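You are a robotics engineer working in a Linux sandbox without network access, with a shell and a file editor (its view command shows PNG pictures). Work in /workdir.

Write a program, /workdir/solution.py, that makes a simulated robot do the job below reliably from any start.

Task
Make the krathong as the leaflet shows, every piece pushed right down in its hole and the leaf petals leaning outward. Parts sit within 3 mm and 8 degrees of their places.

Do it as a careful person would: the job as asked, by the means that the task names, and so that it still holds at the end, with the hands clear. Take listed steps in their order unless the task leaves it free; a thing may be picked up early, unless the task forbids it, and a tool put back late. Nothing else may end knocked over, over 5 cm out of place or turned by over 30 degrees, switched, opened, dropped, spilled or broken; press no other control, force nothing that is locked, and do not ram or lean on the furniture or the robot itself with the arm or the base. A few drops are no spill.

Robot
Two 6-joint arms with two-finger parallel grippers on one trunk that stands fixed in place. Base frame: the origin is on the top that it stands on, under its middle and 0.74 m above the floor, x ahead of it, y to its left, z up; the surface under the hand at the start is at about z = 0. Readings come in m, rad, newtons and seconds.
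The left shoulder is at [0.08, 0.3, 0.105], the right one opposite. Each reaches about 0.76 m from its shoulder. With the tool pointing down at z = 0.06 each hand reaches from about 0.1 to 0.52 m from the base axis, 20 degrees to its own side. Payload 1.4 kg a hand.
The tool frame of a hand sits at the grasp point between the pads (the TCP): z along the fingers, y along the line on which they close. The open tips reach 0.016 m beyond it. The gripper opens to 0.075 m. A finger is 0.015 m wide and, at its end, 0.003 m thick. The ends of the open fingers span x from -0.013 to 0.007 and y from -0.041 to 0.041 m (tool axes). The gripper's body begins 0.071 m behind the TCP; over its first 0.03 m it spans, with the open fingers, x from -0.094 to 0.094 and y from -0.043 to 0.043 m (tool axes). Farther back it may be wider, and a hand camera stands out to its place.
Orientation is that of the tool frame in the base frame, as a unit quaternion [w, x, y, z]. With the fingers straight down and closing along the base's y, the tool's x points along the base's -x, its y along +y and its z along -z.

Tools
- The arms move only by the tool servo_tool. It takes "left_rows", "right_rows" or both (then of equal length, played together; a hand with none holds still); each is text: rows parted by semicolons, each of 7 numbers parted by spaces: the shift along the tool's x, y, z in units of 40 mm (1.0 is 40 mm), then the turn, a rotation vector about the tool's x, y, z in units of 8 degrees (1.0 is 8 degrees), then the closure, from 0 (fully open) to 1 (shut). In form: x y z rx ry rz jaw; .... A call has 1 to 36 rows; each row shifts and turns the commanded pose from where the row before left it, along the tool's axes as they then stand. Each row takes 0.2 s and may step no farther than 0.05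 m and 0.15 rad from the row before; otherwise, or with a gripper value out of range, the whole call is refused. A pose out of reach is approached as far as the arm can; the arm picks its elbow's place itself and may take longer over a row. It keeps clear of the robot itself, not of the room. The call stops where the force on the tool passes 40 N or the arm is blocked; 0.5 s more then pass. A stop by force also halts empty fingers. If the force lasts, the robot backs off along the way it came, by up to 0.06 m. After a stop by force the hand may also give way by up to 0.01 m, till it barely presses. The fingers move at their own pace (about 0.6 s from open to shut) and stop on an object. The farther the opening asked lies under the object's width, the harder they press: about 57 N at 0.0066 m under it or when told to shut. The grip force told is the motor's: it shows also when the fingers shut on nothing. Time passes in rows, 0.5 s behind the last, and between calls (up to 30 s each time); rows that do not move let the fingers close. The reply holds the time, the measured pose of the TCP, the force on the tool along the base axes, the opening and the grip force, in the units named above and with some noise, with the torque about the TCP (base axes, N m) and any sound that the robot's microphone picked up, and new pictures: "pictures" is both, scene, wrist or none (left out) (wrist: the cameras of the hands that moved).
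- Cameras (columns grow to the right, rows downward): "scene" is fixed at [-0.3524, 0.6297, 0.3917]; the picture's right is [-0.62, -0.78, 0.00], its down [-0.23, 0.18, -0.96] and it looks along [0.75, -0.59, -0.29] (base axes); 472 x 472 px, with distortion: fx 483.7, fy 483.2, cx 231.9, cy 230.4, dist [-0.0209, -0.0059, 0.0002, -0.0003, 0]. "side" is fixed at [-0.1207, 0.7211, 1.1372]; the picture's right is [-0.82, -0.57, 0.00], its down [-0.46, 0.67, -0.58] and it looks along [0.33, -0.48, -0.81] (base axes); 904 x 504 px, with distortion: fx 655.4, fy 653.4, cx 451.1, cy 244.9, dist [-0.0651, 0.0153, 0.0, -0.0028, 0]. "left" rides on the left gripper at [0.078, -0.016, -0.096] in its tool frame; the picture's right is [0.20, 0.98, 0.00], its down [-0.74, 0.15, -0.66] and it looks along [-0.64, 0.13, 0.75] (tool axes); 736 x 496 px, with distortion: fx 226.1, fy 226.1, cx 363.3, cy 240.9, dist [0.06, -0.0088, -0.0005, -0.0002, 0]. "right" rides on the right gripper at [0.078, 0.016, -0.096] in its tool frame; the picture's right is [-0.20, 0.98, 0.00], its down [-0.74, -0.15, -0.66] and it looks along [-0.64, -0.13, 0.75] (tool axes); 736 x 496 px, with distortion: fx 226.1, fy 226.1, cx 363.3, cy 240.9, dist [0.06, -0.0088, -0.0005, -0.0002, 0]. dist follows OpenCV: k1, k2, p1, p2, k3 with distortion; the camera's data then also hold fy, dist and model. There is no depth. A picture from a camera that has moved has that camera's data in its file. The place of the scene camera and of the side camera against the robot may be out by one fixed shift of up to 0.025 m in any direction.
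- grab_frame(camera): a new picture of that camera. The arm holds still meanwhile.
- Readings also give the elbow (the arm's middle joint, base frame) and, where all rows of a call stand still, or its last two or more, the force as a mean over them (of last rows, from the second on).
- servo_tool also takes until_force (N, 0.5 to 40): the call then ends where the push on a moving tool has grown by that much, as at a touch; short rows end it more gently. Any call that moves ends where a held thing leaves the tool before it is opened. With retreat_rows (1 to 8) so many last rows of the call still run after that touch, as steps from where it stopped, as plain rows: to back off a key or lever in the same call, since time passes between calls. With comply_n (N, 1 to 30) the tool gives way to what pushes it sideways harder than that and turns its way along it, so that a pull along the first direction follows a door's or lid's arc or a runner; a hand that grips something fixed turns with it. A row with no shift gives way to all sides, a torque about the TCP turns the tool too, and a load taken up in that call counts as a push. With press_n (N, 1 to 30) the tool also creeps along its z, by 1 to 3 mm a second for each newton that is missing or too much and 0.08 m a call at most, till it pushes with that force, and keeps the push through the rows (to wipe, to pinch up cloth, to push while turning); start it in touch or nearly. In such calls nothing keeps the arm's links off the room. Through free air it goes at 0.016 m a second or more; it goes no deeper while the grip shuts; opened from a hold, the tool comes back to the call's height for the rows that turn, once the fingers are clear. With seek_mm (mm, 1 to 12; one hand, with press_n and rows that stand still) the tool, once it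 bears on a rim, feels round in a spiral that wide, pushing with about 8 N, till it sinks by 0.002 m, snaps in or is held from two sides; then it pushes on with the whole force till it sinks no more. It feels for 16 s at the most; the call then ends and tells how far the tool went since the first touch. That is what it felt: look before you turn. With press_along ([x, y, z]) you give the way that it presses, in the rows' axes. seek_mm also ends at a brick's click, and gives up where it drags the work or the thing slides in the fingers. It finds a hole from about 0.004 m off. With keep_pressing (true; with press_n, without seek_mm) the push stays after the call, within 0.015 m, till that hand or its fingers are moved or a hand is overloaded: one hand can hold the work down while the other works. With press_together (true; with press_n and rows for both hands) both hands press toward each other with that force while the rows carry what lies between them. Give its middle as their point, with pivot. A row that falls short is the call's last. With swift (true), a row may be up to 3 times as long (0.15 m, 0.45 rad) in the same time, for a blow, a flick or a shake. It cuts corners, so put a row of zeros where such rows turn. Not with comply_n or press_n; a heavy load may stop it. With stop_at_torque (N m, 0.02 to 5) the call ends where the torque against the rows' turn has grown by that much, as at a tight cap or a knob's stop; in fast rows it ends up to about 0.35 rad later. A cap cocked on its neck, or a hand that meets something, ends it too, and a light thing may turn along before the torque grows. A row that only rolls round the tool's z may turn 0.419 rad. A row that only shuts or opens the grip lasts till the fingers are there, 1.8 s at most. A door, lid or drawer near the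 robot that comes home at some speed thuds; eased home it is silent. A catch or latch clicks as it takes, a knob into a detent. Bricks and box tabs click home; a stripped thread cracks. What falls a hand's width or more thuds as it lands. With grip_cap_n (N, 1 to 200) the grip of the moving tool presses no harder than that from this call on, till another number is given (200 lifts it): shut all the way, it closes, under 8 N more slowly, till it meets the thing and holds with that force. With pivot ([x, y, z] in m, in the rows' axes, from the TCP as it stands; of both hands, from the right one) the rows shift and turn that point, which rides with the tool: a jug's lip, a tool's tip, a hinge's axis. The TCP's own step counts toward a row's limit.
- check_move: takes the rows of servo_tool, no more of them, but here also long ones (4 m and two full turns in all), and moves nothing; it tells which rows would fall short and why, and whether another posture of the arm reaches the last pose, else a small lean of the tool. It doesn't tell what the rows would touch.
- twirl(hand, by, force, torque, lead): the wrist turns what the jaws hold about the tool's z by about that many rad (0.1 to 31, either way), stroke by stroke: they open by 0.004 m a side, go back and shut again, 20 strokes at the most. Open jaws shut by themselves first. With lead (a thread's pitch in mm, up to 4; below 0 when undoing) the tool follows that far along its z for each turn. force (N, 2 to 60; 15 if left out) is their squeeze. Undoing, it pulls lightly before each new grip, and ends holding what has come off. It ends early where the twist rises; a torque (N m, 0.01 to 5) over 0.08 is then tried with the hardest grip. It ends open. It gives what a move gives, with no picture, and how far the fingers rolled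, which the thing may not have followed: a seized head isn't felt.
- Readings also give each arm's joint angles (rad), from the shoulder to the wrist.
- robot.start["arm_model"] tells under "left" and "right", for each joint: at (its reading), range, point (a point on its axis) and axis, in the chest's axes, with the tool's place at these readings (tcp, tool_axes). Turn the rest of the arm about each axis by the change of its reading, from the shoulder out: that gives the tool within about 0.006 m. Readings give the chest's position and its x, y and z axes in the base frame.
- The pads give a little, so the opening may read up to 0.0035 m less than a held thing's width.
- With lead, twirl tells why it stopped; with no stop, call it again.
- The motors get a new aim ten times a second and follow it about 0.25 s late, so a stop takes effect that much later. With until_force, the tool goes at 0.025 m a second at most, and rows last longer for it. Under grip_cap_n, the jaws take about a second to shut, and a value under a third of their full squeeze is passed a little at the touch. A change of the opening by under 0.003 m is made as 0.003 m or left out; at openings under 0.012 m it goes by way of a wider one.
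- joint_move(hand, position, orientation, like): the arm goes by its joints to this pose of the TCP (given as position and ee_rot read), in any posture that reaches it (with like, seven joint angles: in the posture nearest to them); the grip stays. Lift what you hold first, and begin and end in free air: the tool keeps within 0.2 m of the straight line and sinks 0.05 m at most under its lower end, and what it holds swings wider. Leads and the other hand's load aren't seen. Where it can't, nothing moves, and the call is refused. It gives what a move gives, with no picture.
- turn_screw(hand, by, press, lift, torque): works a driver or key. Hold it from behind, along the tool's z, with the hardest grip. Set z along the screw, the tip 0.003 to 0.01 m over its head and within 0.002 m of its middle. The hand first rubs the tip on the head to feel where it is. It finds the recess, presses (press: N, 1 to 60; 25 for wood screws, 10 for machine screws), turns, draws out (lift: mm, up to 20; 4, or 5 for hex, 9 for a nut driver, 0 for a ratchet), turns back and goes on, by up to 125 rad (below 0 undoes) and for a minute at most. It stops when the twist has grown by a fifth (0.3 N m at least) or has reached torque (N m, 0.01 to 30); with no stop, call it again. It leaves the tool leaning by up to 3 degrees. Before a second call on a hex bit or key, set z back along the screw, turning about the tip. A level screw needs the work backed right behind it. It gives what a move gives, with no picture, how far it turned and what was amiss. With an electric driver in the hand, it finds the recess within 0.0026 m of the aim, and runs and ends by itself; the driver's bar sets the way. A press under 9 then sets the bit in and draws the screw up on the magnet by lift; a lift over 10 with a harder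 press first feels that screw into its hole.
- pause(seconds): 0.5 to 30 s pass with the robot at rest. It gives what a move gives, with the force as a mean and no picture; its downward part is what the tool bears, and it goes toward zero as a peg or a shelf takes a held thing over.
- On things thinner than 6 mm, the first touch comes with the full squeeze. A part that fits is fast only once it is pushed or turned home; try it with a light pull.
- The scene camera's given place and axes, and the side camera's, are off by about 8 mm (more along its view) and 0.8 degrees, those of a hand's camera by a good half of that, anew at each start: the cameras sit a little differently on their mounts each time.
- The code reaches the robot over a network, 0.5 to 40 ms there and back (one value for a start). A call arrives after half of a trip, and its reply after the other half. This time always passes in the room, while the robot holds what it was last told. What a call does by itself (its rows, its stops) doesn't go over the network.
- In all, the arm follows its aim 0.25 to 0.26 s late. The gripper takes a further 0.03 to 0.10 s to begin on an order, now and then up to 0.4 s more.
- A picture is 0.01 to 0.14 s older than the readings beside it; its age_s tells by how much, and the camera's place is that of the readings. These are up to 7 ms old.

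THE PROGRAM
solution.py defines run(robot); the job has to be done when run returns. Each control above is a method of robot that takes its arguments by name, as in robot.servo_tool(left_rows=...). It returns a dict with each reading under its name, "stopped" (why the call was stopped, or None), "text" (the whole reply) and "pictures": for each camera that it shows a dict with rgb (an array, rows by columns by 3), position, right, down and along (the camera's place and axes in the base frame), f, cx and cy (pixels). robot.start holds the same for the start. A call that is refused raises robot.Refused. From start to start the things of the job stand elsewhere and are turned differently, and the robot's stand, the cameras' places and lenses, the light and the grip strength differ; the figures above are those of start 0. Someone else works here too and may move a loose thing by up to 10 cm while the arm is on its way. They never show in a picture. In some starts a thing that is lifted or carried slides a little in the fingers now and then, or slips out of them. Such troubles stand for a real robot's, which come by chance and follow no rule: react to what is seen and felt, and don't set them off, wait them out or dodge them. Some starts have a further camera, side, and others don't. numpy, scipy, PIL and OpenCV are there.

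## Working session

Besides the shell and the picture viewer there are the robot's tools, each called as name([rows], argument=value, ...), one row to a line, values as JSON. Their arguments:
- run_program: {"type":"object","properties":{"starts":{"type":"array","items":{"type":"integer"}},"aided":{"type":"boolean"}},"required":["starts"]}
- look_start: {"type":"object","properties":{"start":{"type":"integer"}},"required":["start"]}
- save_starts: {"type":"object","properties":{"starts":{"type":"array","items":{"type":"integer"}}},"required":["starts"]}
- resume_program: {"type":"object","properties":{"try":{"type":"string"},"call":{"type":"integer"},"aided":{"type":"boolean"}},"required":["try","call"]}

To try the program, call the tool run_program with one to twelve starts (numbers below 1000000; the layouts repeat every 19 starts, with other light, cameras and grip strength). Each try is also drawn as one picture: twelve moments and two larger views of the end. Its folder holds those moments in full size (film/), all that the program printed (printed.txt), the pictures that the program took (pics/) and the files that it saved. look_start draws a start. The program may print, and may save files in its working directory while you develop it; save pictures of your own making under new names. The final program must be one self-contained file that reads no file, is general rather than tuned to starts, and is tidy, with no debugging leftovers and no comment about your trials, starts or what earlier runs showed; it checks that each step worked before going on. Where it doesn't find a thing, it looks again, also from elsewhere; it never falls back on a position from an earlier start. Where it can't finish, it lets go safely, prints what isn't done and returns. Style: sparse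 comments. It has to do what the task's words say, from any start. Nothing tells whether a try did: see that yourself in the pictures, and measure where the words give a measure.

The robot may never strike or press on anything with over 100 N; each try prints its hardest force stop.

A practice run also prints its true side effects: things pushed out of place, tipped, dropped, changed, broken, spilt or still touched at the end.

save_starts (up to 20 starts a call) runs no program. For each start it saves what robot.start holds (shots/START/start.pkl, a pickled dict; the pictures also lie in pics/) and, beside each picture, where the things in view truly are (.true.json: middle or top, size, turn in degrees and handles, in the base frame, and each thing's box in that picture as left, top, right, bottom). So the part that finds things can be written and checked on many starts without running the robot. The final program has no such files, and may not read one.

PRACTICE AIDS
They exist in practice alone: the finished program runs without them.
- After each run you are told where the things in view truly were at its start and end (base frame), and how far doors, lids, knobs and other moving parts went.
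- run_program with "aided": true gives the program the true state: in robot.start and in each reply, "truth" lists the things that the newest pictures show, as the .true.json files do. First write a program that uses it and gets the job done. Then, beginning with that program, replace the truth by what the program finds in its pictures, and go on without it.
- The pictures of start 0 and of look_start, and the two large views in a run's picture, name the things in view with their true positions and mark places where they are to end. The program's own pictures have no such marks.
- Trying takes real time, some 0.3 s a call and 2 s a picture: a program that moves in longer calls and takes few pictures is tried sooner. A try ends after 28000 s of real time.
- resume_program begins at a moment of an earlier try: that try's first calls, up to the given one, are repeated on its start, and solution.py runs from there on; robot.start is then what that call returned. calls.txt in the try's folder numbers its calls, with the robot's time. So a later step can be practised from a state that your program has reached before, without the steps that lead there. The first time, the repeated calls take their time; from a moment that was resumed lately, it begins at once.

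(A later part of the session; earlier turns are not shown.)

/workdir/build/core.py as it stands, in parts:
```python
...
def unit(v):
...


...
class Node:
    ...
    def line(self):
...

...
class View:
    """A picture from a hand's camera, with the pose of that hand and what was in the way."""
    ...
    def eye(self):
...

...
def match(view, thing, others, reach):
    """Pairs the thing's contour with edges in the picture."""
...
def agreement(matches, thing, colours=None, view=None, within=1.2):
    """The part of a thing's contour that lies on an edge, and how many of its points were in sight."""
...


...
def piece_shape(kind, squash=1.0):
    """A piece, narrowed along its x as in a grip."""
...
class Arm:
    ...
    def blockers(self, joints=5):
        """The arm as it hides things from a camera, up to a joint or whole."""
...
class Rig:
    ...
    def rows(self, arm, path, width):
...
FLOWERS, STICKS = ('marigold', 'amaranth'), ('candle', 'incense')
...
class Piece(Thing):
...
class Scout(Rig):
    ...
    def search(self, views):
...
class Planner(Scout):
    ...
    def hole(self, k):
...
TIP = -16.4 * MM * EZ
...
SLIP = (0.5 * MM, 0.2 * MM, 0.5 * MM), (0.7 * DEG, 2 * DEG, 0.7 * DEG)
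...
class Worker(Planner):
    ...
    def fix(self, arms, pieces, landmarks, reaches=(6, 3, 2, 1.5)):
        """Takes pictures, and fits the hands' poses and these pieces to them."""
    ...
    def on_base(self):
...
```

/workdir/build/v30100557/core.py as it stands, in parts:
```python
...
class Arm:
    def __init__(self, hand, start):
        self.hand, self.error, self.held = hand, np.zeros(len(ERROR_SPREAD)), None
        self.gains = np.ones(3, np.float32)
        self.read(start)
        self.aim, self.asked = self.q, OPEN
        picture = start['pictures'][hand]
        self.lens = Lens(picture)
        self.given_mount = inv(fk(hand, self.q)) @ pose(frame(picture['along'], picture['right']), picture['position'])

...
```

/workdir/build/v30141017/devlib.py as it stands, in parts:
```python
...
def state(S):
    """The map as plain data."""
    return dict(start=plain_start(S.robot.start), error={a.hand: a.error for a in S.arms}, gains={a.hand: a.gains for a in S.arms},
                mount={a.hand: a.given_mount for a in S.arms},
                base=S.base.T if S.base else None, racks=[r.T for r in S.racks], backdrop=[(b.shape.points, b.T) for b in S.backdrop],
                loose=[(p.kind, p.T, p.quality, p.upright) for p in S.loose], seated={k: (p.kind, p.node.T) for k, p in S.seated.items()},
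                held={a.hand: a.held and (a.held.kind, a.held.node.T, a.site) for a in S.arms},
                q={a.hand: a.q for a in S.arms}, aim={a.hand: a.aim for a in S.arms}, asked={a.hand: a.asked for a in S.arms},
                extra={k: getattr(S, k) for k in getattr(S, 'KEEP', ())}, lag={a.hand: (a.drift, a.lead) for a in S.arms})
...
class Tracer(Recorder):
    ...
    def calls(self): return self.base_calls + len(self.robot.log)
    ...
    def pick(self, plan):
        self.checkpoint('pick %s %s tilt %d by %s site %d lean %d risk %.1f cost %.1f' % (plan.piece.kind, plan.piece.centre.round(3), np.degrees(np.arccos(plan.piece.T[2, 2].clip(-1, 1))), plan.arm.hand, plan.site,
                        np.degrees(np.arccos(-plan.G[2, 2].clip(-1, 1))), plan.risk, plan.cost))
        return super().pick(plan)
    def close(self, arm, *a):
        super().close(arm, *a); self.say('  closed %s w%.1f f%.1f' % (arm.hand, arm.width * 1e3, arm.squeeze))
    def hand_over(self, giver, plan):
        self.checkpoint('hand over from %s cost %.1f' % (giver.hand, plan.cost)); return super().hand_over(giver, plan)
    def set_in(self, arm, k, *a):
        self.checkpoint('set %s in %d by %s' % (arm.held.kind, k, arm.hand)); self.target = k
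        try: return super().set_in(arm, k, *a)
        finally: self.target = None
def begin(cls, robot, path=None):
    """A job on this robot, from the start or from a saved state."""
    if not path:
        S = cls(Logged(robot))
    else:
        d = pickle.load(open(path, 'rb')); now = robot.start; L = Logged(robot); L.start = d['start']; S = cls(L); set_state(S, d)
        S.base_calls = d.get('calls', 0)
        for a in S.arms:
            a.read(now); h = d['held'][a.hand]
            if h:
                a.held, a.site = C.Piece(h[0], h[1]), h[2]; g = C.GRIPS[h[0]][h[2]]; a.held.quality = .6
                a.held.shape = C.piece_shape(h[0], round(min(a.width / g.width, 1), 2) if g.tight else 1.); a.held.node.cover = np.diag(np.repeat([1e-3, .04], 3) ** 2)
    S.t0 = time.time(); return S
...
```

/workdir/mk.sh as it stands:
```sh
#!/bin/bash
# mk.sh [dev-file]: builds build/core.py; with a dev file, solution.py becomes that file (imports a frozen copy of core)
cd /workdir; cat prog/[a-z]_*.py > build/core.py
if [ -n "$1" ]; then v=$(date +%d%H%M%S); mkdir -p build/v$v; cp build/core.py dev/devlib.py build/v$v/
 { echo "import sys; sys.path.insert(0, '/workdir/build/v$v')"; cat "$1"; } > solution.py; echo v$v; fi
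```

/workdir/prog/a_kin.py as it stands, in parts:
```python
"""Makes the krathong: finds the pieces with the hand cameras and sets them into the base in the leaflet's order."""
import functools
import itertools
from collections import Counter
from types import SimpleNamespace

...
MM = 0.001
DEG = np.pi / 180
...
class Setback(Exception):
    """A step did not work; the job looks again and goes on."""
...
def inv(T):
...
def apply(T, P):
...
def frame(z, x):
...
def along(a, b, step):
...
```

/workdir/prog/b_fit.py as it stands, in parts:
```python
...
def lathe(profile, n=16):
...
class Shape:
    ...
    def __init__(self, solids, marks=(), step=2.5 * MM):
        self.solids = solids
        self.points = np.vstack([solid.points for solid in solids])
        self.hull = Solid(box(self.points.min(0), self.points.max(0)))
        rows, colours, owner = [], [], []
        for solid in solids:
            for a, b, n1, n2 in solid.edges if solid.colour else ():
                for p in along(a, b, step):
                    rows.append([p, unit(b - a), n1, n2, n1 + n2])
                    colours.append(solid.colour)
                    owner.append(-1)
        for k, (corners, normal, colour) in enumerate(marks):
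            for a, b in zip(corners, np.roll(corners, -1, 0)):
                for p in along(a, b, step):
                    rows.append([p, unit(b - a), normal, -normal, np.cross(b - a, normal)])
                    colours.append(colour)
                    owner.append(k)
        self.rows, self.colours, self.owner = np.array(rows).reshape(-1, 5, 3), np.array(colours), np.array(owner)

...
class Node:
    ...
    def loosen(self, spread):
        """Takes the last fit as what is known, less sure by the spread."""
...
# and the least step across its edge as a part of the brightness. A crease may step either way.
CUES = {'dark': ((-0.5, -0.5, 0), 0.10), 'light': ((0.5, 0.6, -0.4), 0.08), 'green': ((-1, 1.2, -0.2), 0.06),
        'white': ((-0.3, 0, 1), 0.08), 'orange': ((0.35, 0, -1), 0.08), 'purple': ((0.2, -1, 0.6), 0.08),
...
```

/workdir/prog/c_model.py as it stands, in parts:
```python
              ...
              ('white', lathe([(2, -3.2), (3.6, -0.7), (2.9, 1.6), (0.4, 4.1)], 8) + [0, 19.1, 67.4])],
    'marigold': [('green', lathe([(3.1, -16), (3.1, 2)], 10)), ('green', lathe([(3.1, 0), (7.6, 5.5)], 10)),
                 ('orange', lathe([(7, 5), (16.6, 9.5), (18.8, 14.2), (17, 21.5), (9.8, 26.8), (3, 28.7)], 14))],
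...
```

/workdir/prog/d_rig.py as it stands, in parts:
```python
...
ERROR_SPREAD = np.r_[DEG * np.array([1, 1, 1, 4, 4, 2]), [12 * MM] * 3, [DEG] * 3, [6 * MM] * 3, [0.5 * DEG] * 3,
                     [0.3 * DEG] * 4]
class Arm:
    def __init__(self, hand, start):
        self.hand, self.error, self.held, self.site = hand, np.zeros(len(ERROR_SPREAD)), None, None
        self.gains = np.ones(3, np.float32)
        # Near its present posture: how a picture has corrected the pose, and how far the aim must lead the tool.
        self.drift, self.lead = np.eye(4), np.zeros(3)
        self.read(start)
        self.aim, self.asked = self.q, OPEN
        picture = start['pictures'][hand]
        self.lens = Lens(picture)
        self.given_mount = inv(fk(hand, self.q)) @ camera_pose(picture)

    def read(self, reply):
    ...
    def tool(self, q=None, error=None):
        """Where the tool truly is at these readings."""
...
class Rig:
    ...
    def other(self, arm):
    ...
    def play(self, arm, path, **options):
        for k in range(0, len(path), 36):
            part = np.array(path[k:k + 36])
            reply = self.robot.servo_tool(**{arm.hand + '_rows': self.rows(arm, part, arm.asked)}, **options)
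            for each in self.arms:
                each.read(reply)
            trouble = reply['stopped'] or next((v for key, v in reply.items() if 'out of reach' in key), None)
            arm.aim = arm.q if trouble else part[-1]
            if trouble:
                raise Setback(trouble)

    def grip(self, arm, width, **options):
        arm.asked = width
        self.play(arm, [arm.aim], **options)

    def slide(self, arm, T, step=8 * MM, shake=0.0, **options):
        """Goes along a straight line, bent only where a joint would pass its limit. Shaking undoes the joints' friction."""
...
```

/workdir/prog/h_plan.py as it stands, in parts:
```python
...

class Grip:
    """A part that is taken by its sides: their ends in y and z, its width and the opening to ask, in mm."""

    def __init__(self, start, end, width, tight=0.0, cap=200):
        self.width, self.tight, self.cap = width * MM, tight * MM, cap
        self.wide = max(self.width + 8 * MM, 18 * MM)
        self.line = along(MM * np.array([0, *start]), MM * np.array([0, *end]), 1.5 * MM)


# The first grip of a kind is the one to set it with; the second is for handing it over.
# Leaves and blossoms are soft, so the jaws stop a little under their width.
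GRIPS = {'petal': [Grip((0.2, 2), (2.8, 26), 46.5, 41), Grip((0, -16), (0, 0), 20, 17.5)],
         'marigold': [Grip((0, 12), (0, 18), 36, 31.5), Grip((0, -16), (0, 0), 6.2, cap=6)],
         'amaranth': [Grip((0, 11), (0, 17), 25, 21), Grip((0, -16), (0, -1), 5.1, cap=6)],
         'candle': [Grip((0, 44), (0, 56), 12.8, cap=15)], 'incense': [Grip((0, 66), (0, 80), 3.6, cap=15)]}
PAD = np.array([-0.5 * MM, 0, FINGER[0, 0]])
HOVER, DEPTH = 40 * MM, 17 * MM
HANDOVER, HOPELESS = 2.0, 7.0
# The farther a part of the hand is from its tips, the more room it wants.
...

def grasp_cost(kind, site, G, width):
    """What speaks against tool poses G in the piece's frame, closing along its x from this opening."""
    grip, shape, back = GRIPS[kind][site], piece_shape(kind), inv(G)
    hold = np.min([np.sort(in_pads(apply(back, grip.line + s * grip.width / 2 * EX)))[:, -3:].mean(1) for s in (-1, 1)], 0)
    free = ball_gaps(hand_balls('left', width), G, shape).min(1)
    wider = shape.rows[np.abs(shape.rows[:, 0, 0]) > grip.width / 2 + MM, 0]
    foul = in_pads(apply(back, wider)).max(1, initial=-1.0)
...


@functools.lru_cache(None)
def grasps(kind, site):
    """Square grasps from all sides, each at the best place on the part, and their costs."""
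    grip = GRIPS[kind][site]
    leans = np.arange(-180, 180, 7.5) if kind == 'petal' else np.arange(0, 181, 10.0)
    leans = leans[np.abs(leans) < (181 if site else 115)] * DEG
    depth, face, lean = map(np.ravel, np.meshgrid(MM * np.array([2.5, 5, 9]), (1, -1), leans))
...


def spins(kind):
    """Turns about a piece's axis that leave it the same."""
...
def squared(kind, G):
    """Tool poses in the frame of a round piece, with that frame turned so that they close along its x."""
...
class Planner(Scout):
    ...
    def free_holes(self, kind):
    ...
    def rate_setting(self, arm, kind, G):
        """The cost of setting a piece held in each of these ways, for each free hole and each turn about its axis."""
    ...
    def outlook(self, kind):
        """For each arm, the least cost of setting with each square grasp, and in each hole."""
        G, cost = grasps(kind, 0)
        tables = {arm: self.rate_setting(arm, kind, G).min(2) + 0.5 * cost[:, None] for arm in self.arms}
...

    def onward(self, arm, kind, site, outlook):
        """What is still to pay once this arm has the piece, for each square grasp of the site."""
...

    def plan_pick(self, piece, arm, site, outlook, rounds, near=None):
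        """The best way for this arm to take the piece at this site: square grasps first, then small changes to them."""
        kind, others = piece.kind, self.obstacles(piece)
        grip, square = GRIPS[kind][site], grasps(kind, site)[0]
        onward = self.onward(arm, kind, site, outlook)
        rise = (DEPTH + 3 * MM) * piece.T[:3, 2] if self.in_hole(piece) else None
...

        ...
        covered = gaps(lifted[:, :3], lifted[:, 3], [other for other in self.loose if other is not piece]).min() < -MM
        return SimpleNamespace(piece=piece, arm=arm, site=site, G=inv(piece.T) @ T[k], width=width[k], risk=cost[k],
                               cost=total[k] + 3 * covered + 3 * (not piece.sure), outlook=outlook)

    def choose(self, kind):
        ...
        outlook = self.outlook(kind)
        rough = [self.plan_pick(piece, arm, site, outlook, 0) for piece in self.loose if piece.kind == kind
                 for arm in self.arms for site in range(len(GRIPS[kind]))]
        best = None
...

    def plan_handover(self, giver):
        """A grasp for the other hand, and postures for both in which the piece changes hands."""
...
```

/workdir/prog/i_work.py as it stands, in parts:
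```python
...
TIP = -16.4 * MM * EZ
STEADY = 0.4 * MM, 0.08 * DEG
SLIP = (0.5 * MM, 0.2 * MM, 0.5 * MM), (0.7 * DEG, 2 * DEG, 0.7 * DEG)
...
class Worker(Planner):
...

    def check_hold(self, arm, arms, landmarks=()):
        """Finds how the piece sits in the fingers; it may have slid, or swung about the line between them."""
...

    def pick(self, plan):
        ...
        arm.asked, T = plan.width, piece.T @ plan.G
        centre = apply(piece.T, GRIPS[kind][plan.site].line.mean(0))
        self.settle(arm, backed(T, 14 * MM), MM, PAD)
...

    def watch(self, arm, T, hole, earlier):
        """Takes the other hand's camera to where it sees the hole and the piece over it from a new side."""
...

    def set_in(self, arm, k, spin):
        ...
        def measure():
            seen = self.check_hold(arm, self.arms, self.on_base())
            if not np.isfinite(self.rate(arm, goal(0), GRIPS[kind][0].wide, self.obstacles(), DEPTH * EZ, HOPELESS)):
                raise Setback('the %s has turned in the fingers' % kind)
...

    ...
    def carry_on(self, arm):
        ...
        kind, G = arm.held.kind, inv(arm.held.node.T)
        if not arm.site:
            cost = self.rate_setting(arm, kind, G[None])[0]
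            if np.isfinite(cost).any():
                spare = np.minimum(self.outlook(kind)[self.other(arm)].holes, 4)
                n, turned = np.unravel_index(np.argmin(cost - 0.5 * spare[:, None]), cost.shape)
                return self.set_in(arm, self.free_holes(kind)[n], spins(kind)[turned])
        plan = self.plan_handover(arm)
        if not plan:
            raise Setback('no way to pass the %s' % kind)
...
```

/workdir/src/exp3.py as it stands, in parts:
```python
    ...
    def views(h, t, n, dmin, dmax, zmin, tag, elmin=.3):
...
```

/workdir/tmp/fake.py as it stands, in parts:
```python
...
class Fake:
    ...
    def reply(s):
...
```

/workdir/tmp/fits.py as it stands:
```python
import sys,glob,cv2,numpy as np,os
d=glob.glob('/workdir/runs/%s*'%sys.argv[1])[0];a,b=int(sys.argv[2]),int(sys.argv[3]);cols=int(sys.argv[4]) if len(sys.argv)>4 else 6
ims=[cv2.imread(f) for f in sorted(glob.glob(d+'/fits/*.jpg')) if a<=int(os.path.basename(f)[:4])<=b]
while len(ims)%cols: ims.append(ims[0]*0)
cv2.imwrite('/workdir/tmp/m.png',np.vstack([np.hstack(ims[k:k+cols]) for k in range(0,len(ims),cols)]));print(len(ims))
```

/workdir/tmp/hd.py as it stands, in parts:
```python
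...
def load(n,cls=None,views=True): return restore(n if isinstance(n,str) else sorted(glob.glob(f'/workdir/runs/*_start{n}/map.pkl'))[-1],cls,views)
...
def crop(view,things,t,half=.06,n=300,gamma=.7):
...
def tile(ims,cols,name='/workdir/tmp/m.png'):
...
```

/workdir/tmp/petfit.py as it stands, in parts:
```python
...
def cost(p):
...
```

```bash
cd /workdir; cat > tmp/g1.py <<'E'
import re,glob,numpy as np,collections
K={'amaranth':1.7,'marigold':1.2,'petal':.8};out=collections.defaultdict(list)
for f in sorted(glob.glob('/workdir/runs/026_start*/grips.txt')):
    for l in open(f):
        kind=re.match(r'[a-z]+',l).group();site=int(re.search(r'site (\d)',l).group(1));cap=int(re.search(r'cap (\d)',l).group(1))
        if site: continue
        G=[[tuple(map(float,x.rstrip('!').split('/'))) for x in g.split('>')] for g in re.findall(r'\S+>\S+>\S+',l)]
        row=[]
        for n,g in enumerate(G):
            (w1,f1),(w2,f2),(w3,f3)=g
            if w2<3: row.append('X');break
            re_=w1-w2>2.2 and f1<cap+1.5
            f=f1 if re_ else (f2+f3)/2
            row.append('%.1f%s'%(f,'r' if re_ else ''));out[kind,cap].append(f)
        if cap==1: print(kind,cap,' '.join(row))
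for k in sorted(out): print(k,len(out[k]),np.round(np.percentile(out[k],[0,25,50,75,90,100]),1))
E
python tmp/g1.py
```

```text
marigold 1 1.1 1.4 0.9 1.0 1.0 1.6 1.8 0.7
amaranth 1 2.0 1.6 1.8 X
petal 1 2.0 1.1 0.6 1.9 2.0 1.1 0.9 0.8
petal 1 1.0 2.2 1.4 2.2 2.6 1.9 2.2 1.1
marigold 1 1.8 0.4 0.7 0.7 2.7 0.4r 1.1 0.4
amaranth 1 1.1 0.9 0.8 2.5 1.3 1.0 0.8 X
petal 1 2.1 0.9 0.6 3.0 2.3 2.0 1.2 1.9
petal 1 2.6 1.5 1.4 1.0 1.2 1.1 0.8 1.4
marigold 1 0.0r 0.9 0.7 0.4r 2.8 1.6 2.0 4.2
amaranth 1 1.2 1.7 3.4 1.6 3.4 0.8 0.3r 2.2
petal 1 0.7 0.6 1.2r 0.6 1.1 0.8 0.6 0.8
petal 1 1.6 1.8 2.0 2.4 2.2 2.7 1.2 2.4
amaranth 1 4.3 1.5 5.8 X
petal 1 2.7 0.9 2.2 1.1 1.5 1.2 2.5 2.7
petal 1 2.5 1.2 3.0 1.2r 1.6 0.6 1.0 1.7
('amaranth', 1) 21 [0.3 1.  1.6 2.2 3.4 5.8]
('amaranth', 2) 26 [0.6 1.8 2.2 4.6 5.6 6.1]
('amaranth', 3) 13 [ 1.6  3.4  5.6  6.1  6.9 14.1]
('marigold', 1) 24 [0.  0.7 1.  1.6 2.5 4.2]
('marigold', 2) 16 [0.9 1.7 2.6 3.8 4.8 5.5]
('marigold', 3) 32 [1.7 2.7 3.5 4.  4.9 6.1]
('petal', 1) 64 [0.6 1.  1.4 2.2 2.6 3. ]
('petal', 2) 56 [1.  2.1 2.7 3.1 3.4 5.6]
('petal', 3) 64 [1.  2.2 3.  3.5 3.9 4.6]
```

```bash
cd /workdir; grep -h "marigold.*site 0.*cap 1" runs/026_start*/grips.txt | cut -c1-420; grep -h "amaranth1.* cap 1 21.6" runs/026_start*/grips.txt | cut -c1-200
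```

```text
marigold2@[ 0.27 -0.3 ] site 0 tilt 4 cap 1 36.2/0.8>36.2/0.9>36.2/1.3 34.3/1.4>34.3/1.3>34.3/1.4 35.8/1.0>35.8/0.9>35.8/0.9 36.0/1.0>36.0/1.1>36.0/0.9 36.0/1.2>36.0/1.0>36.0/1.0 34.3/1.9>34.3/1.4>34.3/1.8 34.6/1.1>34.6/1.9>34.6/1.7 35.8/1.3>35.8/1.1>35.8/0.3
marigold2@[ 0.2  -0.34] site 0 tilt 4 cap 1 33.5/6.1>32.5/1.8>32.5/1.7 36.7/1.1>36.7/0.3>36.7/0.5 35.0/0.5>35.0/0.9>35.0/0.5 35.0/0.3>35.0/0.7>35.0/0.7 32.0/2.1>32.0/2.7>32.0/2.7 35.0/0.4>30.5/4.6>30.5/4.2 34.5/0.4>34.5/0.7>34.5/1.5 35.7/0.7>35.7/0.7>35.7/0.1
marigold3@[ 0.18 -0.41] site 0 tilt 0 cap 1 33.6/0.0>30.8/4.4>30.8/4.8 33.9/1.0>33.9/1.5>33.9/0.4 35.0/0.8>35.0/0.4>35.0/1.0 35.0/0.4>28.0/21.0>26.9/6.3 30.1/6.8>29.4/2.9>29.4/2.8 30.8/2.2>30.8/1.2>30.8/2.0 31.5/9.6>31.5/2.1>31.5/2.0 29.0/8.2>28.0/4.5>28.0/4.0
amaranth1@[ 0.4 -0.3] site 0 tilt 1 cap 1 21.6/7.6>20.9/4.1>20.9/4.6 23.0/0.9>23.0/1.6>23.0/1.3 20.0/7.0>18.2/5.8>18.2/5.9 0.2/0.1>0.2/0.0>0.2/0.1 0.0/25.7>0.0/25.6>0.0/26.0 0.0/0.0>0.0/0.1>0.0/0.0 0.
```

```bash
cd /workdir; cp -r prog prog_ctx5
python - <<'E'
import re
p='prog/h_plan.py';s=open(p).read()
a=s.index('class Grip:');b=s.index('PAD = np.array')
s=s[:a]+'''class Grip:
    """The part of a piece that is taken by its sides: their ends in y and z and its width in mm, and the force."""

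    def __init__(self, start, end, width, force):
        self.width, self.force = width * MM, force
        self.wide = max(self.width + 8 * MM, 18 * MM)
        self.line = along(MM * np.array([0, *start]), MM * np.array([0, *end]), 1.5 * MM)


GRIPS = {'petal': Grip((0.2, 2), (2.8, 26), 46.5, 2), 'marigold': Grip((0, 12), (0, 18), 36, 2),
         'amaranth': Grip((0, 11), (0, 17), 25, 1), 'candle': Grip((0, 44), (0, 56), 12.8, 20),
         'incense': Grip((0, 66), (0, 80), 3.6, 20)}
'''+s[b:]
s=s.replace('HANDOVER, HOPELESS = 2.0, 7.0','DETOUR, HOPELESS = 4.0, 7.0')
s=s.replace('GRIPS[kind][site]','GRIPS[kind]').replace('GRIPS[kind][0]','GRIPS[kind]').replace('(kind, site, ','(kind, ').replace('(kind, site)','(kind)').replace('grasps(kind, 0)','grasps(kind)')
s=s.replace("(181 if site else 115)","181")
a=s.index('    def onward(');b=s.index('    def plan_pick(')
s=s[:a]+s[b:]
s=s.replace('piece, arm, site, outlook, rounds','piece, arm, outlook, rounds').replace(' at this site','').replace('onward = self.onward(arm, kind, site, outlook)','onward = np.minimum(outlook[arm].grasps, 2 * DETOUR)')
s=s.replace('site=site, ','').replace('piece, arm, site, outlook, 0)','piece, arm, outlook, 0)').replace(' for site in range(len(GRIPS[kind]))','').replace('plan.site, ','')
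s=s[:s.index('    def plan_handover')].rstrip()+'\n'
open(p,'w').write(s)
p='prog/i_work.py';s=open(p).read()
a=s.index('    def close(');b=s.index('    def check_hold(')
s=s[:a]+'''    def close(self, arm, piece):
        """Shuts the fingers on a piece, which is then known in the tool's frame."""
        grip, kind = GRIPS[piece.kind], piece.kind
        T = inv(squared(kind, inv(piece.T) @ arm.tool()))
        self.grip(arm, 0, grip_cap_n=grip.force)
        if kind not in STICKS:
            # An order this near to the jaws' own aim leaves them as they are, so they don't bite again.
            arm.asked = arm.width - arm.squeeze / JAW_STIFFNESS + 1.5 * MM
            time.sleep(0.5)
        self.play(arm, [arm.aim] * 2)
        T[1, 3] -= apply(T, grip.line.mean(0))[1]
        arm.held = Piece(kind, T, ((2 * MM, MM, 2 * MM), (5 * DEG, 8 * DEG, 5 * DEG)))
        arm.held.shape = piece_shape(kind, 1.0 if kind in STICKS else round(np.clip(arm.width / grip.width, 0.7, 1), 2))
        arm.held.node.cover = np.linalg.inv(arm.held.node.info)

    def holding(self, arm):
        return arm.width > 0.5 * GRIPS[arm.held.kind].width

    def release(self, arm):
        grip, arm.held = GRIPS[arm.held.kind], None
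        self.grip(arm, grip.wide, grip_cap_n=200)

'''+s[b:]
a=s.index('    def hand_over(');b=s.index('    def watch(')
s=s[:a]+s[b:]
s=s.replace('GRIPS[kind][plan.site]','GRIPS[kind]').replace('GRIPS[kind][0]','GRIPS[kind]').replace('plan.site, ','').replace(', plan.site','')
s=s.replace("STEADY = 0.4","JAW_STIFFNESS = 5.3 / MM\nSTEADY = 0.4")
a=s.index('        if not arm.site:')
s=s[:a]+'''        cost = self.rate_setting(arm, kind, G[None])[0]
        if not np.isfinite(cost).any():
            raise Setback('no way to set the %s' % kind)
        spare = np.minimum(self.outlook(kind)[self.other(arm)].holes, 4)
        n, turned = np.unravel_index(np.argmin(cost - 0.5 * spare[:, None]), cost.shape)
        return self.set_in(arm, self.free_holes(kind)[n], spins(kind)[turned])
'''
open(p,'w').write(s)
p='prog/a_kin.py';s=open(p).read();s=s.replace('import itertools\n','import itertools\nimport time\n');open(p,'w').write(s)
p='prog/d_rig.py';s=open(p).read();s=s.replace('self.hand, self.error, self.held, self.site = hand, np.zeros(len(ERROR_SPREAD)), None, None','self.hand, self.error, self.held = hand, np.zeros(len(ERROR_SPREAD)), None')
s=s.replace('''            trouble = reply['stopped'] or next((v for key, v in reply.items() if 'out of reach' in key), None)
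            arm.aim = arm.q if trouble else part[-1]
            if trouble:
                raise Setback(trouble)

    def grip(self, arm, width, **options):
        arm.asked = width
        self.play(arm, [arm.aim], **options)
''','''            trouble = reply['stopped'] or next((v for key, v in reply.items() if 'out of reach' in key), None)
            arm.aim = arm.q if trouble else part[-1]
            if trouble:
                raise Setback(trouble)

    def grip(self, arm, width, **options):
        arm.asked = width
        with contextlib.suppress(Setback):
            self.play(arm, [arm.aim], **options)
''');open(p,'w').write(s)
p='prog/a_kin.py';s=open(p).read();s=s.replace('import functools\n','import contextlib\nimport functools\n');open(p,'w').write(s)
p='dev/devlib.py';s=open(p).read()
s=s.replace(", a.site)",")").replace(" site %d"," ").replace(" plan.site,","").replace("a.held, a.site = C.Piece(h[0], h[1]), h[2]; g = C.GRIPS[h[0]][h[2]]","a.held = C.Piece(h[0], h[1]); g = C.GRIPS[h[0]]").replace("if g.tight else 1.","if h[0] not in C.STICKS else 1.")
a=s.index('    def hand_over');b=s.index('    def set_in');s=s[:a]+s[b:]
open(p,'w').write(s)
E
grep -n "site" prog/*.py dev/devlib.py; ./mk.sh dev/work.py
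```

```text
v30143516
```

resume_program(try="021_start9", call=80)

```text
start 9: the program ran to its end; ended at 393 s after 72 calls; force stops 0; side effects: kr marigold3 is still touched; picture: runs/031_start9/film.png
truly, at the start (base frame, m): krathong base middle [0.355, -0.105, 0.02], turned -90.0 degrees; marigold flower middle [0.283, -0.277, 0.032], turned 169.0 degrees; marigold flower middle [0.27, -0.405, 0.035], turned -90.0 degrees; marigold flower middle [0.195, -0.472, 0.023], turned 48.0 degrees; globe amaranth flower middle [0.43, -0.242, 0.022], turned 45.0 degrees; globe amaranth flower middle [0.328, -0.533, 0.031], turned -89.0 degrees; globe amaranth flower middle [0.299, -0.338, 0.031], turned -83.0 degrees; folded leaf petal middle [0.221, 0.318, 0.016], turned -3.0 degrees; folded leaf petal middle [0.277, 0.195, 0.056], turned -90.0 degrees; folded leaf petal middle [0.277, 0.11, 0.056], turned -90.0 degrees; folded leaf petal middle [0.347, 0.32, 0.056], turned -131.0 degrees; folded leaf petal middle [0.362, 0.195, 0.056], turned -90.0 degrees; folded leaf petal middle [0.362, 0.11, 0.056], turned -90.0 degrees; folded leaf petal middle [0.438, 0.291, 0.033], turned -115.0 degrees; folded leaf petal middle [0.503, 0.201, 0.013], turned -146.0 degrees; folded leaf petal middle [0.384, 0.039, 0.014], turned 154.0 degrees
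truly, at the end (base frame, m): krathong base middle [0.355, -0.105, 0.02], turned -90.0 degrees; marigold flower middle [0.283, -0.277, 0.032], turned 169.0 degrees; marigold flower middle [0.27, -0.405, 0.035], turned -90.0 degrees; marigold flower middle [0.38, -0.149, 0.067], turned -12.0 degrees; globe amaranth flower middle [0.43, -0.242, 0.022], turned 45.0 degrees; globe amaranth flower middle [0.328, -0.533, 0.031], turned -89.0 degrees; globe amaranth flower middle [0.299, -0.338, 0.031], turned -83.0 degrees; folded leaf petal middle [0.221, 0.318, 0.016], turned -3.0 degrees; folded leaf petal middle [0.277, 0.195, 0.056], turned -90.0 degrees; folded leaf petal middle [0.277, 0.11, 0.056], turned -90.0 degrees; folded leaf petal middle [0.347, 0.32, 0.056], turned -131.0 degrees; folded leaf petal middle [0.362, 0.195, 0.056], turned -90.0 degrees; folded leaf petal middle [0.362, 0.11, 0.056], turned -90.0 degrees; folded leaf petal middle [0.438, 0.291, 0.033], turned -115.0 degrees; folded leaf petal middle [0.503, 0.201, 0.013], turned -146.0 degrees; folded leaf petal middle [0.384, 0.039, 0.014], turned 154.0 degrees
Traceback (most recent call last):
  File "solution.py", line 12, in run
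    if holder: S.carry_on(holder); n += not any(a.held for a in S.arms)
               ~~~~~~~~~~^^^^^^^^
  File "/workdir/build/v30143516/core.py", line 1967, in carry_on
    return self.set_in(arm, self.free_holes(kind)[n], spins(kind)[turned])
           ~~~~~~~~~~~^^^^^^^^^^^^^^^^^^^^^^^^^^^^^^^^^^^^^^^^^^^^^^^^^^^^
  File "/workdir/build/v30143516/devlib.py", line 111, in set_in
    try: return super().set_in(arm, k, *a)
                ~~~~~~~~~~~~~~^^^^^^^^^^^^
  File "/workdir/build/v30143516/core.py", line 1940, in set_in
    measure()
    ~~~~~~~^^
  File "/workdir/build/v30143516/core.py", line 1921, in measure
    raise Setback('the %s has turned in the fingers' % kind)
core.Setback: the marigold has turned in the fingers
```

```bash
cd /workdir; cat runs/031_start9/log.txt; python tmp/fits.py 031 0 999 6
```

```text
0 == pick marigold [ 0.2  -0.47  0.02] tilt 1 by right  lean 2 risk 0.1 cost 0.3 (3 s)
2   fix mar q0.86 moved [-0.8 -0.2 0.6|-0.3 -1.8 -1.8] drift 1.1
6   fix mar q0.74 moved [-0.1 -0.2 0.6|-0.5 -2.0 -1.7] drift 0.8
10   closed right w35.9 f1.1
12   fix mar q0.65 moved [0.0 -1.1 -0.2|-3.1 -0.2 -1.6] drift 0.0 w35.0 f0.5
13 == set marigold in 2 by right (22 s)
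17   fix mar q0.79 moved [0.9 0.4 -0.3|0.5 -2.4 -1.7] drift 0.8 1.6 hole [-0.9 1.6 33.1|3.4 -0.0 163.1] tip [-1.5  1.7 16.7] w35.0 f0.6
20   fix mar q0.59 moved [-0.1 -0.1 -0.4|0.6 1.1 -0.6] drift 2.0 0.5 hole [-0.7 1.3 32.3|1.7 1.0 162.5] tip [-1.1  1.2 15.9] w35.0 f0.3
28   fix mar q0.54 moved [-0.0 -0.1 1.2|-2.1 0.1 0.4] drift 0.4 0.6 hole [-0.1 0.7 20.6|-0.8 -3.2 165.4] tip [0.2 1.3 4.2] w35.0 f0.8
31   fix mar q0.51 moved [0.1 -0.2 0.4|-1.8 0.5 -0.1] drift 0.3 0.6 hole [-0.1 -0.2 19.4|-1.7 -2.5 165.0] tip [0.3 0.2 3. ] w35.0 f1.1
34   fix mar q0.28 moved [-0.0 0.0 0.5|2.0 -0.2 0.0] drift 0.2 0.7 hole [-0.6 0.9 11.3|0.6 2.9 164.9] tip [-0.8  0.4 -5. ] w35.0 f0.5
37   fix mar q0.55 moved [-0.2 0.4 1.5|-0.8 0.6 -1.5] drift 0.1 0.7 hole [1.4 5.2 20.8|-0.1 0.4 163.9] tip [1.4 5.1 4.4] w35.0 f0.7
42   fix mar q0.56 moved [-0.1 0.8 1.2|-0.1 0.9 -0.9] drift 0.5 1.1 hole [0.2 0.5 20.8|-1.7 0.2 164.0] tip [0.5 0.4 4.4] w35.0 f0.3
49   fix mar q0.58 moved [0.0 0.6 0.7|-0.4 -0.3 -0.3] drift 0.2 1.0 hole [-0.4 -1.6 19.9|-0.2 -0.5 164.9] tip [-0.3 -1.5  3.5] w35.0 f0.4
57   fix mar q0.56 moved [-0.0 0.5 0.4|0.7 -0.0 -0.5] drift 0.2 0.5 hole [-0.0 -1.0 19.4|-0.6 0.7 164.7] tip [ 0.1 -1.1  3. ] w35.0 f0.9
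65   fix mar q0.54 moved [0.1 0.2 -0.1|1.5 0.2 0.5] drift 0.0 0.9 hole [-0.7 0.8 21.0|-0.3 1.8 165.7] tip [-0.7  0.4  4.6] w35.0 f0.6
68   fix mar q0.29 moved [-0.2 0.3 0.7|0.4 -0.5 0.0] drift 0.1 0.2 hole [-0.1 -0.8 12.5|0.8 0.2 165.2] tip [-0.3 -0.8 -3.9] w35.0 f1.0
71   fix mar q0.53 moved [-0.3 0.2 1.3|-1.0 0.7 0.3] drift 0.1 0.3 hole [0.8 3.5 22.6|2.0 -4.4 166.6] tip [0.5 4.4 6.2] w35.0 f0.8
72 == end (157 s)
30
```

View /workdir/tmp/m.png

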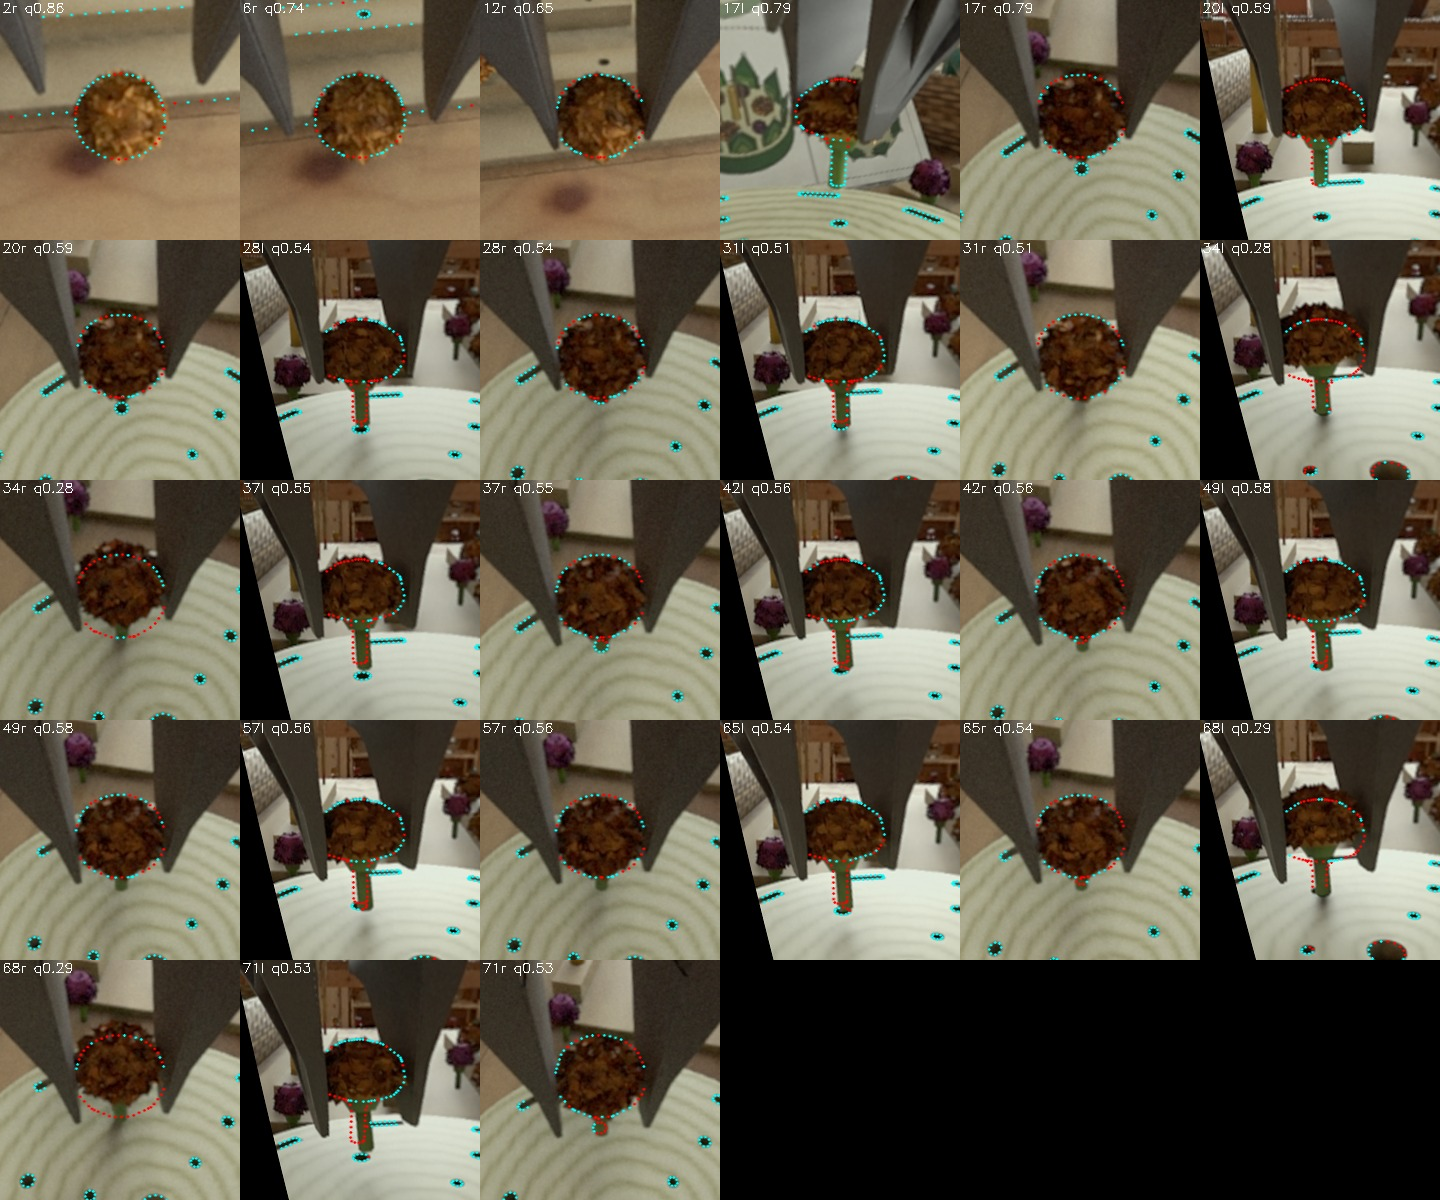

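```bash
cd /workdir; ls runs/031_start9/pics | head -8; ls runs/031_start9/pics | wc -l; ls runs/031_start9 runs/031_start9/states; tail -60 runs/031_start9/calls.txt | head -12; du -sh runs; df -h . | tail -1
```

```text
110_right.json
110_right.png
115_right.json
115_right.png
121_right.json
121_right.png
126_left.json
126_left.png
54
runs/031_start9:
calls.pkl
calls.txt
film
film.png
fits
log.txt
pics
printed.txt
solution.py
states

runs/031_start9/states:
0000.pkl
0013.pkl
0072.pkl
93 289.6 s servo_tool
94 293.6 s servo_tool
95 299.7 s servo_tool
96 299.7 s grab_frame
97 299.8 s grab_frame
98 311.0 s servo_tool
99 311.0 s grab_frame
100 311.1 s grab_frame
101 314.1 s servo_tool
102 316.4 s servo_tool
103 318.8 s servo_tool
104 321.1 s servo_tool
1.9G	runs
/dev/vda        252G  3.5G   78G   5% /
```

```bash
cd /workdir; cat > tmp/rp.py <<'E'
"""Replays the looks of a recorded try from one of its saved states."""
from hd import *
import os,re,json
class Tape:
    def __init__(s,run):
        s.dir=glob.glob('/workdir/runs/%s*'%run)[0];s.log=pickle.load(open(s.dir+'/calls.pkl','rb'))
        s.first=min(int(f[:4]) for f in os.listdir(s.dir+'/states')) if 'look_around' not in open(s.dir+'/solution.py').read() else 0
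        pics=sorted((int(f.split('_')[0]),f) for f in os.listdir(s.dir+'/pics') if f.endswith('png') and not f.startswith('000'))
        grabs=[i for i,l in enumerate(s.log) if l[0]=='grab_frame'];s.pic=dict(zip(grabs[::-1],[f for _,f in pics][::-1]))
    def rgb(s,i): return cv2.imread(s.dir+'/pics/'+s.pic[i])[...,::-1].copy()
def resume(run,call,cls=None):
    T=Tape(run)
    class Rep(cls or Worker):
        def look(S,arm):
            i=S.queue[arm.hand];return View(arm,T.rgb(i),arm.blockers(3)+S.other(arm).blockers())
        def looks(S):
            """Yields the call number and the arms at each group of pictures."""
            S.queue={}
            for i in range(call-T.first,len(T.log)):
                name,k,r=T.log[i]
                if name=='grab_frame':
                    S.queue[k['camera']]=i
                    if i+1==len(T.log) or T.log[i+1][0]!='grab_frame': yield i+1+T.first,[a for a in S.arms if a.hand in S.queue];S.queue={}
                else:
                    for a in S.arms:
                        q=a.q;a.read(r)
                        if np.abs(a.q-q).max()>.25: a.drift=np.eye(4)
    d=pickle.load(open(T.dir+'/states/%04d.pkl'%call,'rb'))
    class R: start=d['start'];Refused=Exception
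    last=[l for l in T.log[:call-T.first] if l[0]!='grab_frame']
    R.start=dict(d['start'],**last[-1][2]) if last else d['start']
    S=begin(Rep,R,T.dir+'/states/%04d.pkl'%call);S.tape=T
    return S
E
cat > tmp/r1.py <<'E'
from rp import *
S=resume('031',13);a=S.right;ims=[]
for n,arms in S.looks():
    seen=S.check_hold(a,arms,S.on_base());p=a.held;H=inv(S.hole(2))@p.T
    print(n,'q%.2f'%p.quality,'tip',np.round(1e3*apply(H,TIP),1),'in hand',np.round(1e3*apply(p.node.T,TIP),1),[np.round(agreement(seen.matches,p,[c]),2).tolist() for c in np.unique(p.shape.colours)])
    ims.append(crop(seen.views[0],[S.base,p],apply(p.T,[0,0,-.004]),.022,300))
tile(ims,6)
E
cd tmp; python r1.py
```

```text
17 q0.79 tip [-1.5  1.5 16.7] in hand [-5.1  0.9 38.7] [[0.75, 24.0], [0.91, 74.0]]
20 q0.67 tip [ 5.  29.4 31.6] in hand [-32.8   1.6  21.2] [[0.26, 26.0], [0.75, 88.0]]
28 q0.67 tip [ 4.2 29.2 18.4] in hand [-32.9   1.8  21.7] [[0.0, 0.0], [0.74, 76.0]]
31 q0.70 tip [ 4.4 27.7 15.5] in hand [-32.8   1.9  22. ] [[0.0, 0.0], [0.77, 77.0]]
34 q0.68 tip [ 5.2 34.  15.8] in hand [-36.9   1.4  11.6] [[0.0, 0.0], [0.34, 76.0]]
37 q0.73 tip [ 5.6 33.8 20.6] in hand [-37.1   1.2  12.6] [[0.0, 0.0], [0.82, 78.0]]
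42 q0.73 tip [ 4.1 29.8 19.3] in hand [-37.    1.1  13. ] [[0.0, 0.0], [0.82, 78.0]]
49 q0.66 tip [ 3.2 28.2 17.6] in hand [-36.9   1.   13.1] [[0.0, 0.0], [0.74, 78.0]]
57 q0.72 tip [ 3.8 29.1 16.8] in hand [-36.8   0.8  13.1] [[0.0, 0.0], [0.8, 77.0]]
65 q0.71 tip [ 3.1 31.2 18.8] in hand [-36.9   0.7  13.1] [[0.0, 0.0], [0.79, 77.0]]
68 q0.70 tip [ 5.  33.6 16.3] in hand [-40.1   0.1   6.8] [[0.0, 0.0], [0.28, 78.0]]
71 q0.77 tip [ 5.4 33.5 21.3] in hand [-40.3  -0.1   7. ] [[0.0, 0.0], [0.85, 78.0]]
```

View /workdir/tmp/m.png

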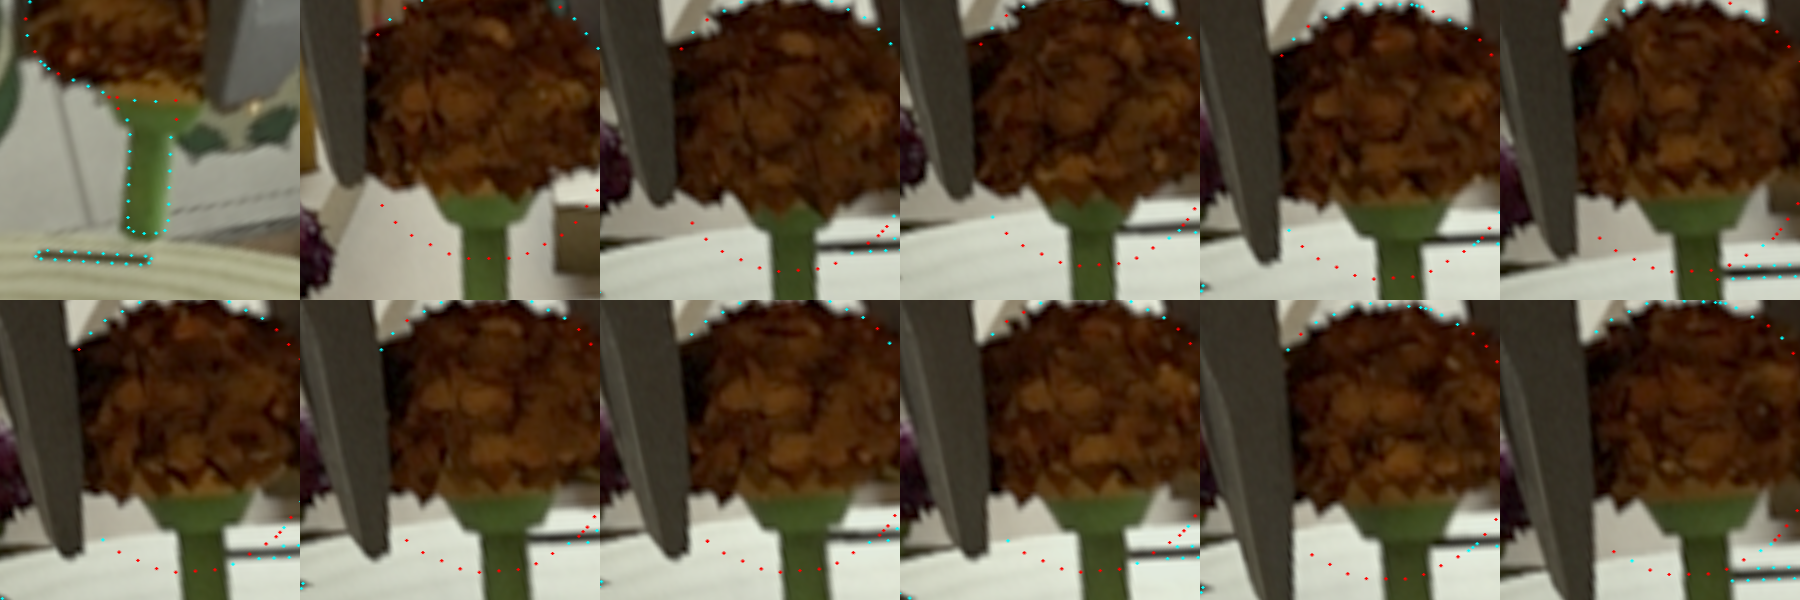

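```bash
cd /workdir; python - <<'E'
p='prog/b_fit.py';s=open(p).read()
s=s.replace("'green': ((-1, 1.2, -0.2), 0.06)","'green': ((-1, 1.08, -0.22), 0.06)")
s=s.replace("for p in along(a, b, step):\n                    rows.append([p, unit(b - a), n1, n2, n1 + n2])","for p in along(a, b, min(step, solid.radius / 7)):\n                    rows.append([p, unit(b - a), n1, n2, n1 + n2])")
open(p,'w').write(s)
p='prog/c_model.py';s=open(p).read()
s=s.replace("lathe([(3.1, 0), (7.6, 5.5)], 10)","lathe([(5.2, 0.3), (7.8, 5)], 10)")
open(p,'w').write(s)
E
./mk.sh; cat > tmp/r1.py <<'E'
from rp import *
S=resume('031',13);a=S.right;ims=[]
for n,arms in S.looks():
    p=a.held;p.node.loosen(SLIP);seen=S.fix(arms,[p],S.on_base());H=inv(S.hole(2))@p.T
    print(n,'q%.2f'%p.quality,'tip',np.round(1e3*apply(H,TIP),1),'in hand',np.round(1e3*apply(p.node.T,TIP),1),[np.round(agreement(seen.matches,p,[c]),2).tolist() for c in np.unique(p.shape.colours)])
    ims.append(crop(seen.views[0],[S.base,p],apply(p.T,[0,0,.004]),.028,300))
tile(ims,6)
E
cd tmp; python r1.py
```

```text
17 q0.74 tip [-1.6  1.3 17. ] in hand [-4.9  0.9 38.4] [[0.64, 44.0], [0.91, 70.0]]
20 q0.73 tip [-1.1 -0.5 16.1] in hand [-3.5  0.2 39. ] [[0.85, 49.0], [0.71, 81.0]]
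28 q0.72 tip [-0.1 -2.   3.5] in hand [-2.6 -0.  38.7] [[0.75, 48.0], [0.78, 83.0]]
31 q0.68 tip [-0.2 -4.1  2.4] in hand [-2.2 -0.  38.4] [[0.7, 50.0], [0.74, 83.0]]
34 q0.41 tip [-1.2 -3.8 -6.2] in hand [-1.9 -0.1 38.5] [[0.39, 30.0], [0.47, 85.0]]
37 q0.41 tip [-1.1 -4.2  0. ] in hand [-1.7 -0.1 38.3] [[0.43, 43.0], [0.43, 83.0]]
42 q0.39 tip [-1.8 -8.5 -1. ] in hand [-1.3 -0.2 38.2] [[0.39, 39.0], [0.42, 83.0]]
49 q0.42 tip [ -2.2 -10.6  -2.6] in hand [-0.8 -0.4 38.2] [[0.36, 37.0], [0.5, 82.0]]
57 q0.41 tip [-1.5 -9.9 -2.8] in hand [-0.4 -0.4 37.7] [[0.36, 35.0], [0.49, 82.0]]
65 q0.40 tip [-2.  -7.6 -1.5] in hand [-0.5 -0.4 37.9] [[0.39, 39.0], [0.45, 82.0]]
68 q0.23 tip [ -1.5  -8.5 -10.9] in hand [-0.3 -0.6 37.9] [[0.24, 24.0], [0.24, 84.0]]
71 q0.11 tip [-1.1 -8.5 -5.7] in hand [-0.5 -0.6 38. ] [[0.17, 30.0], [0.27, 84.0]]
```

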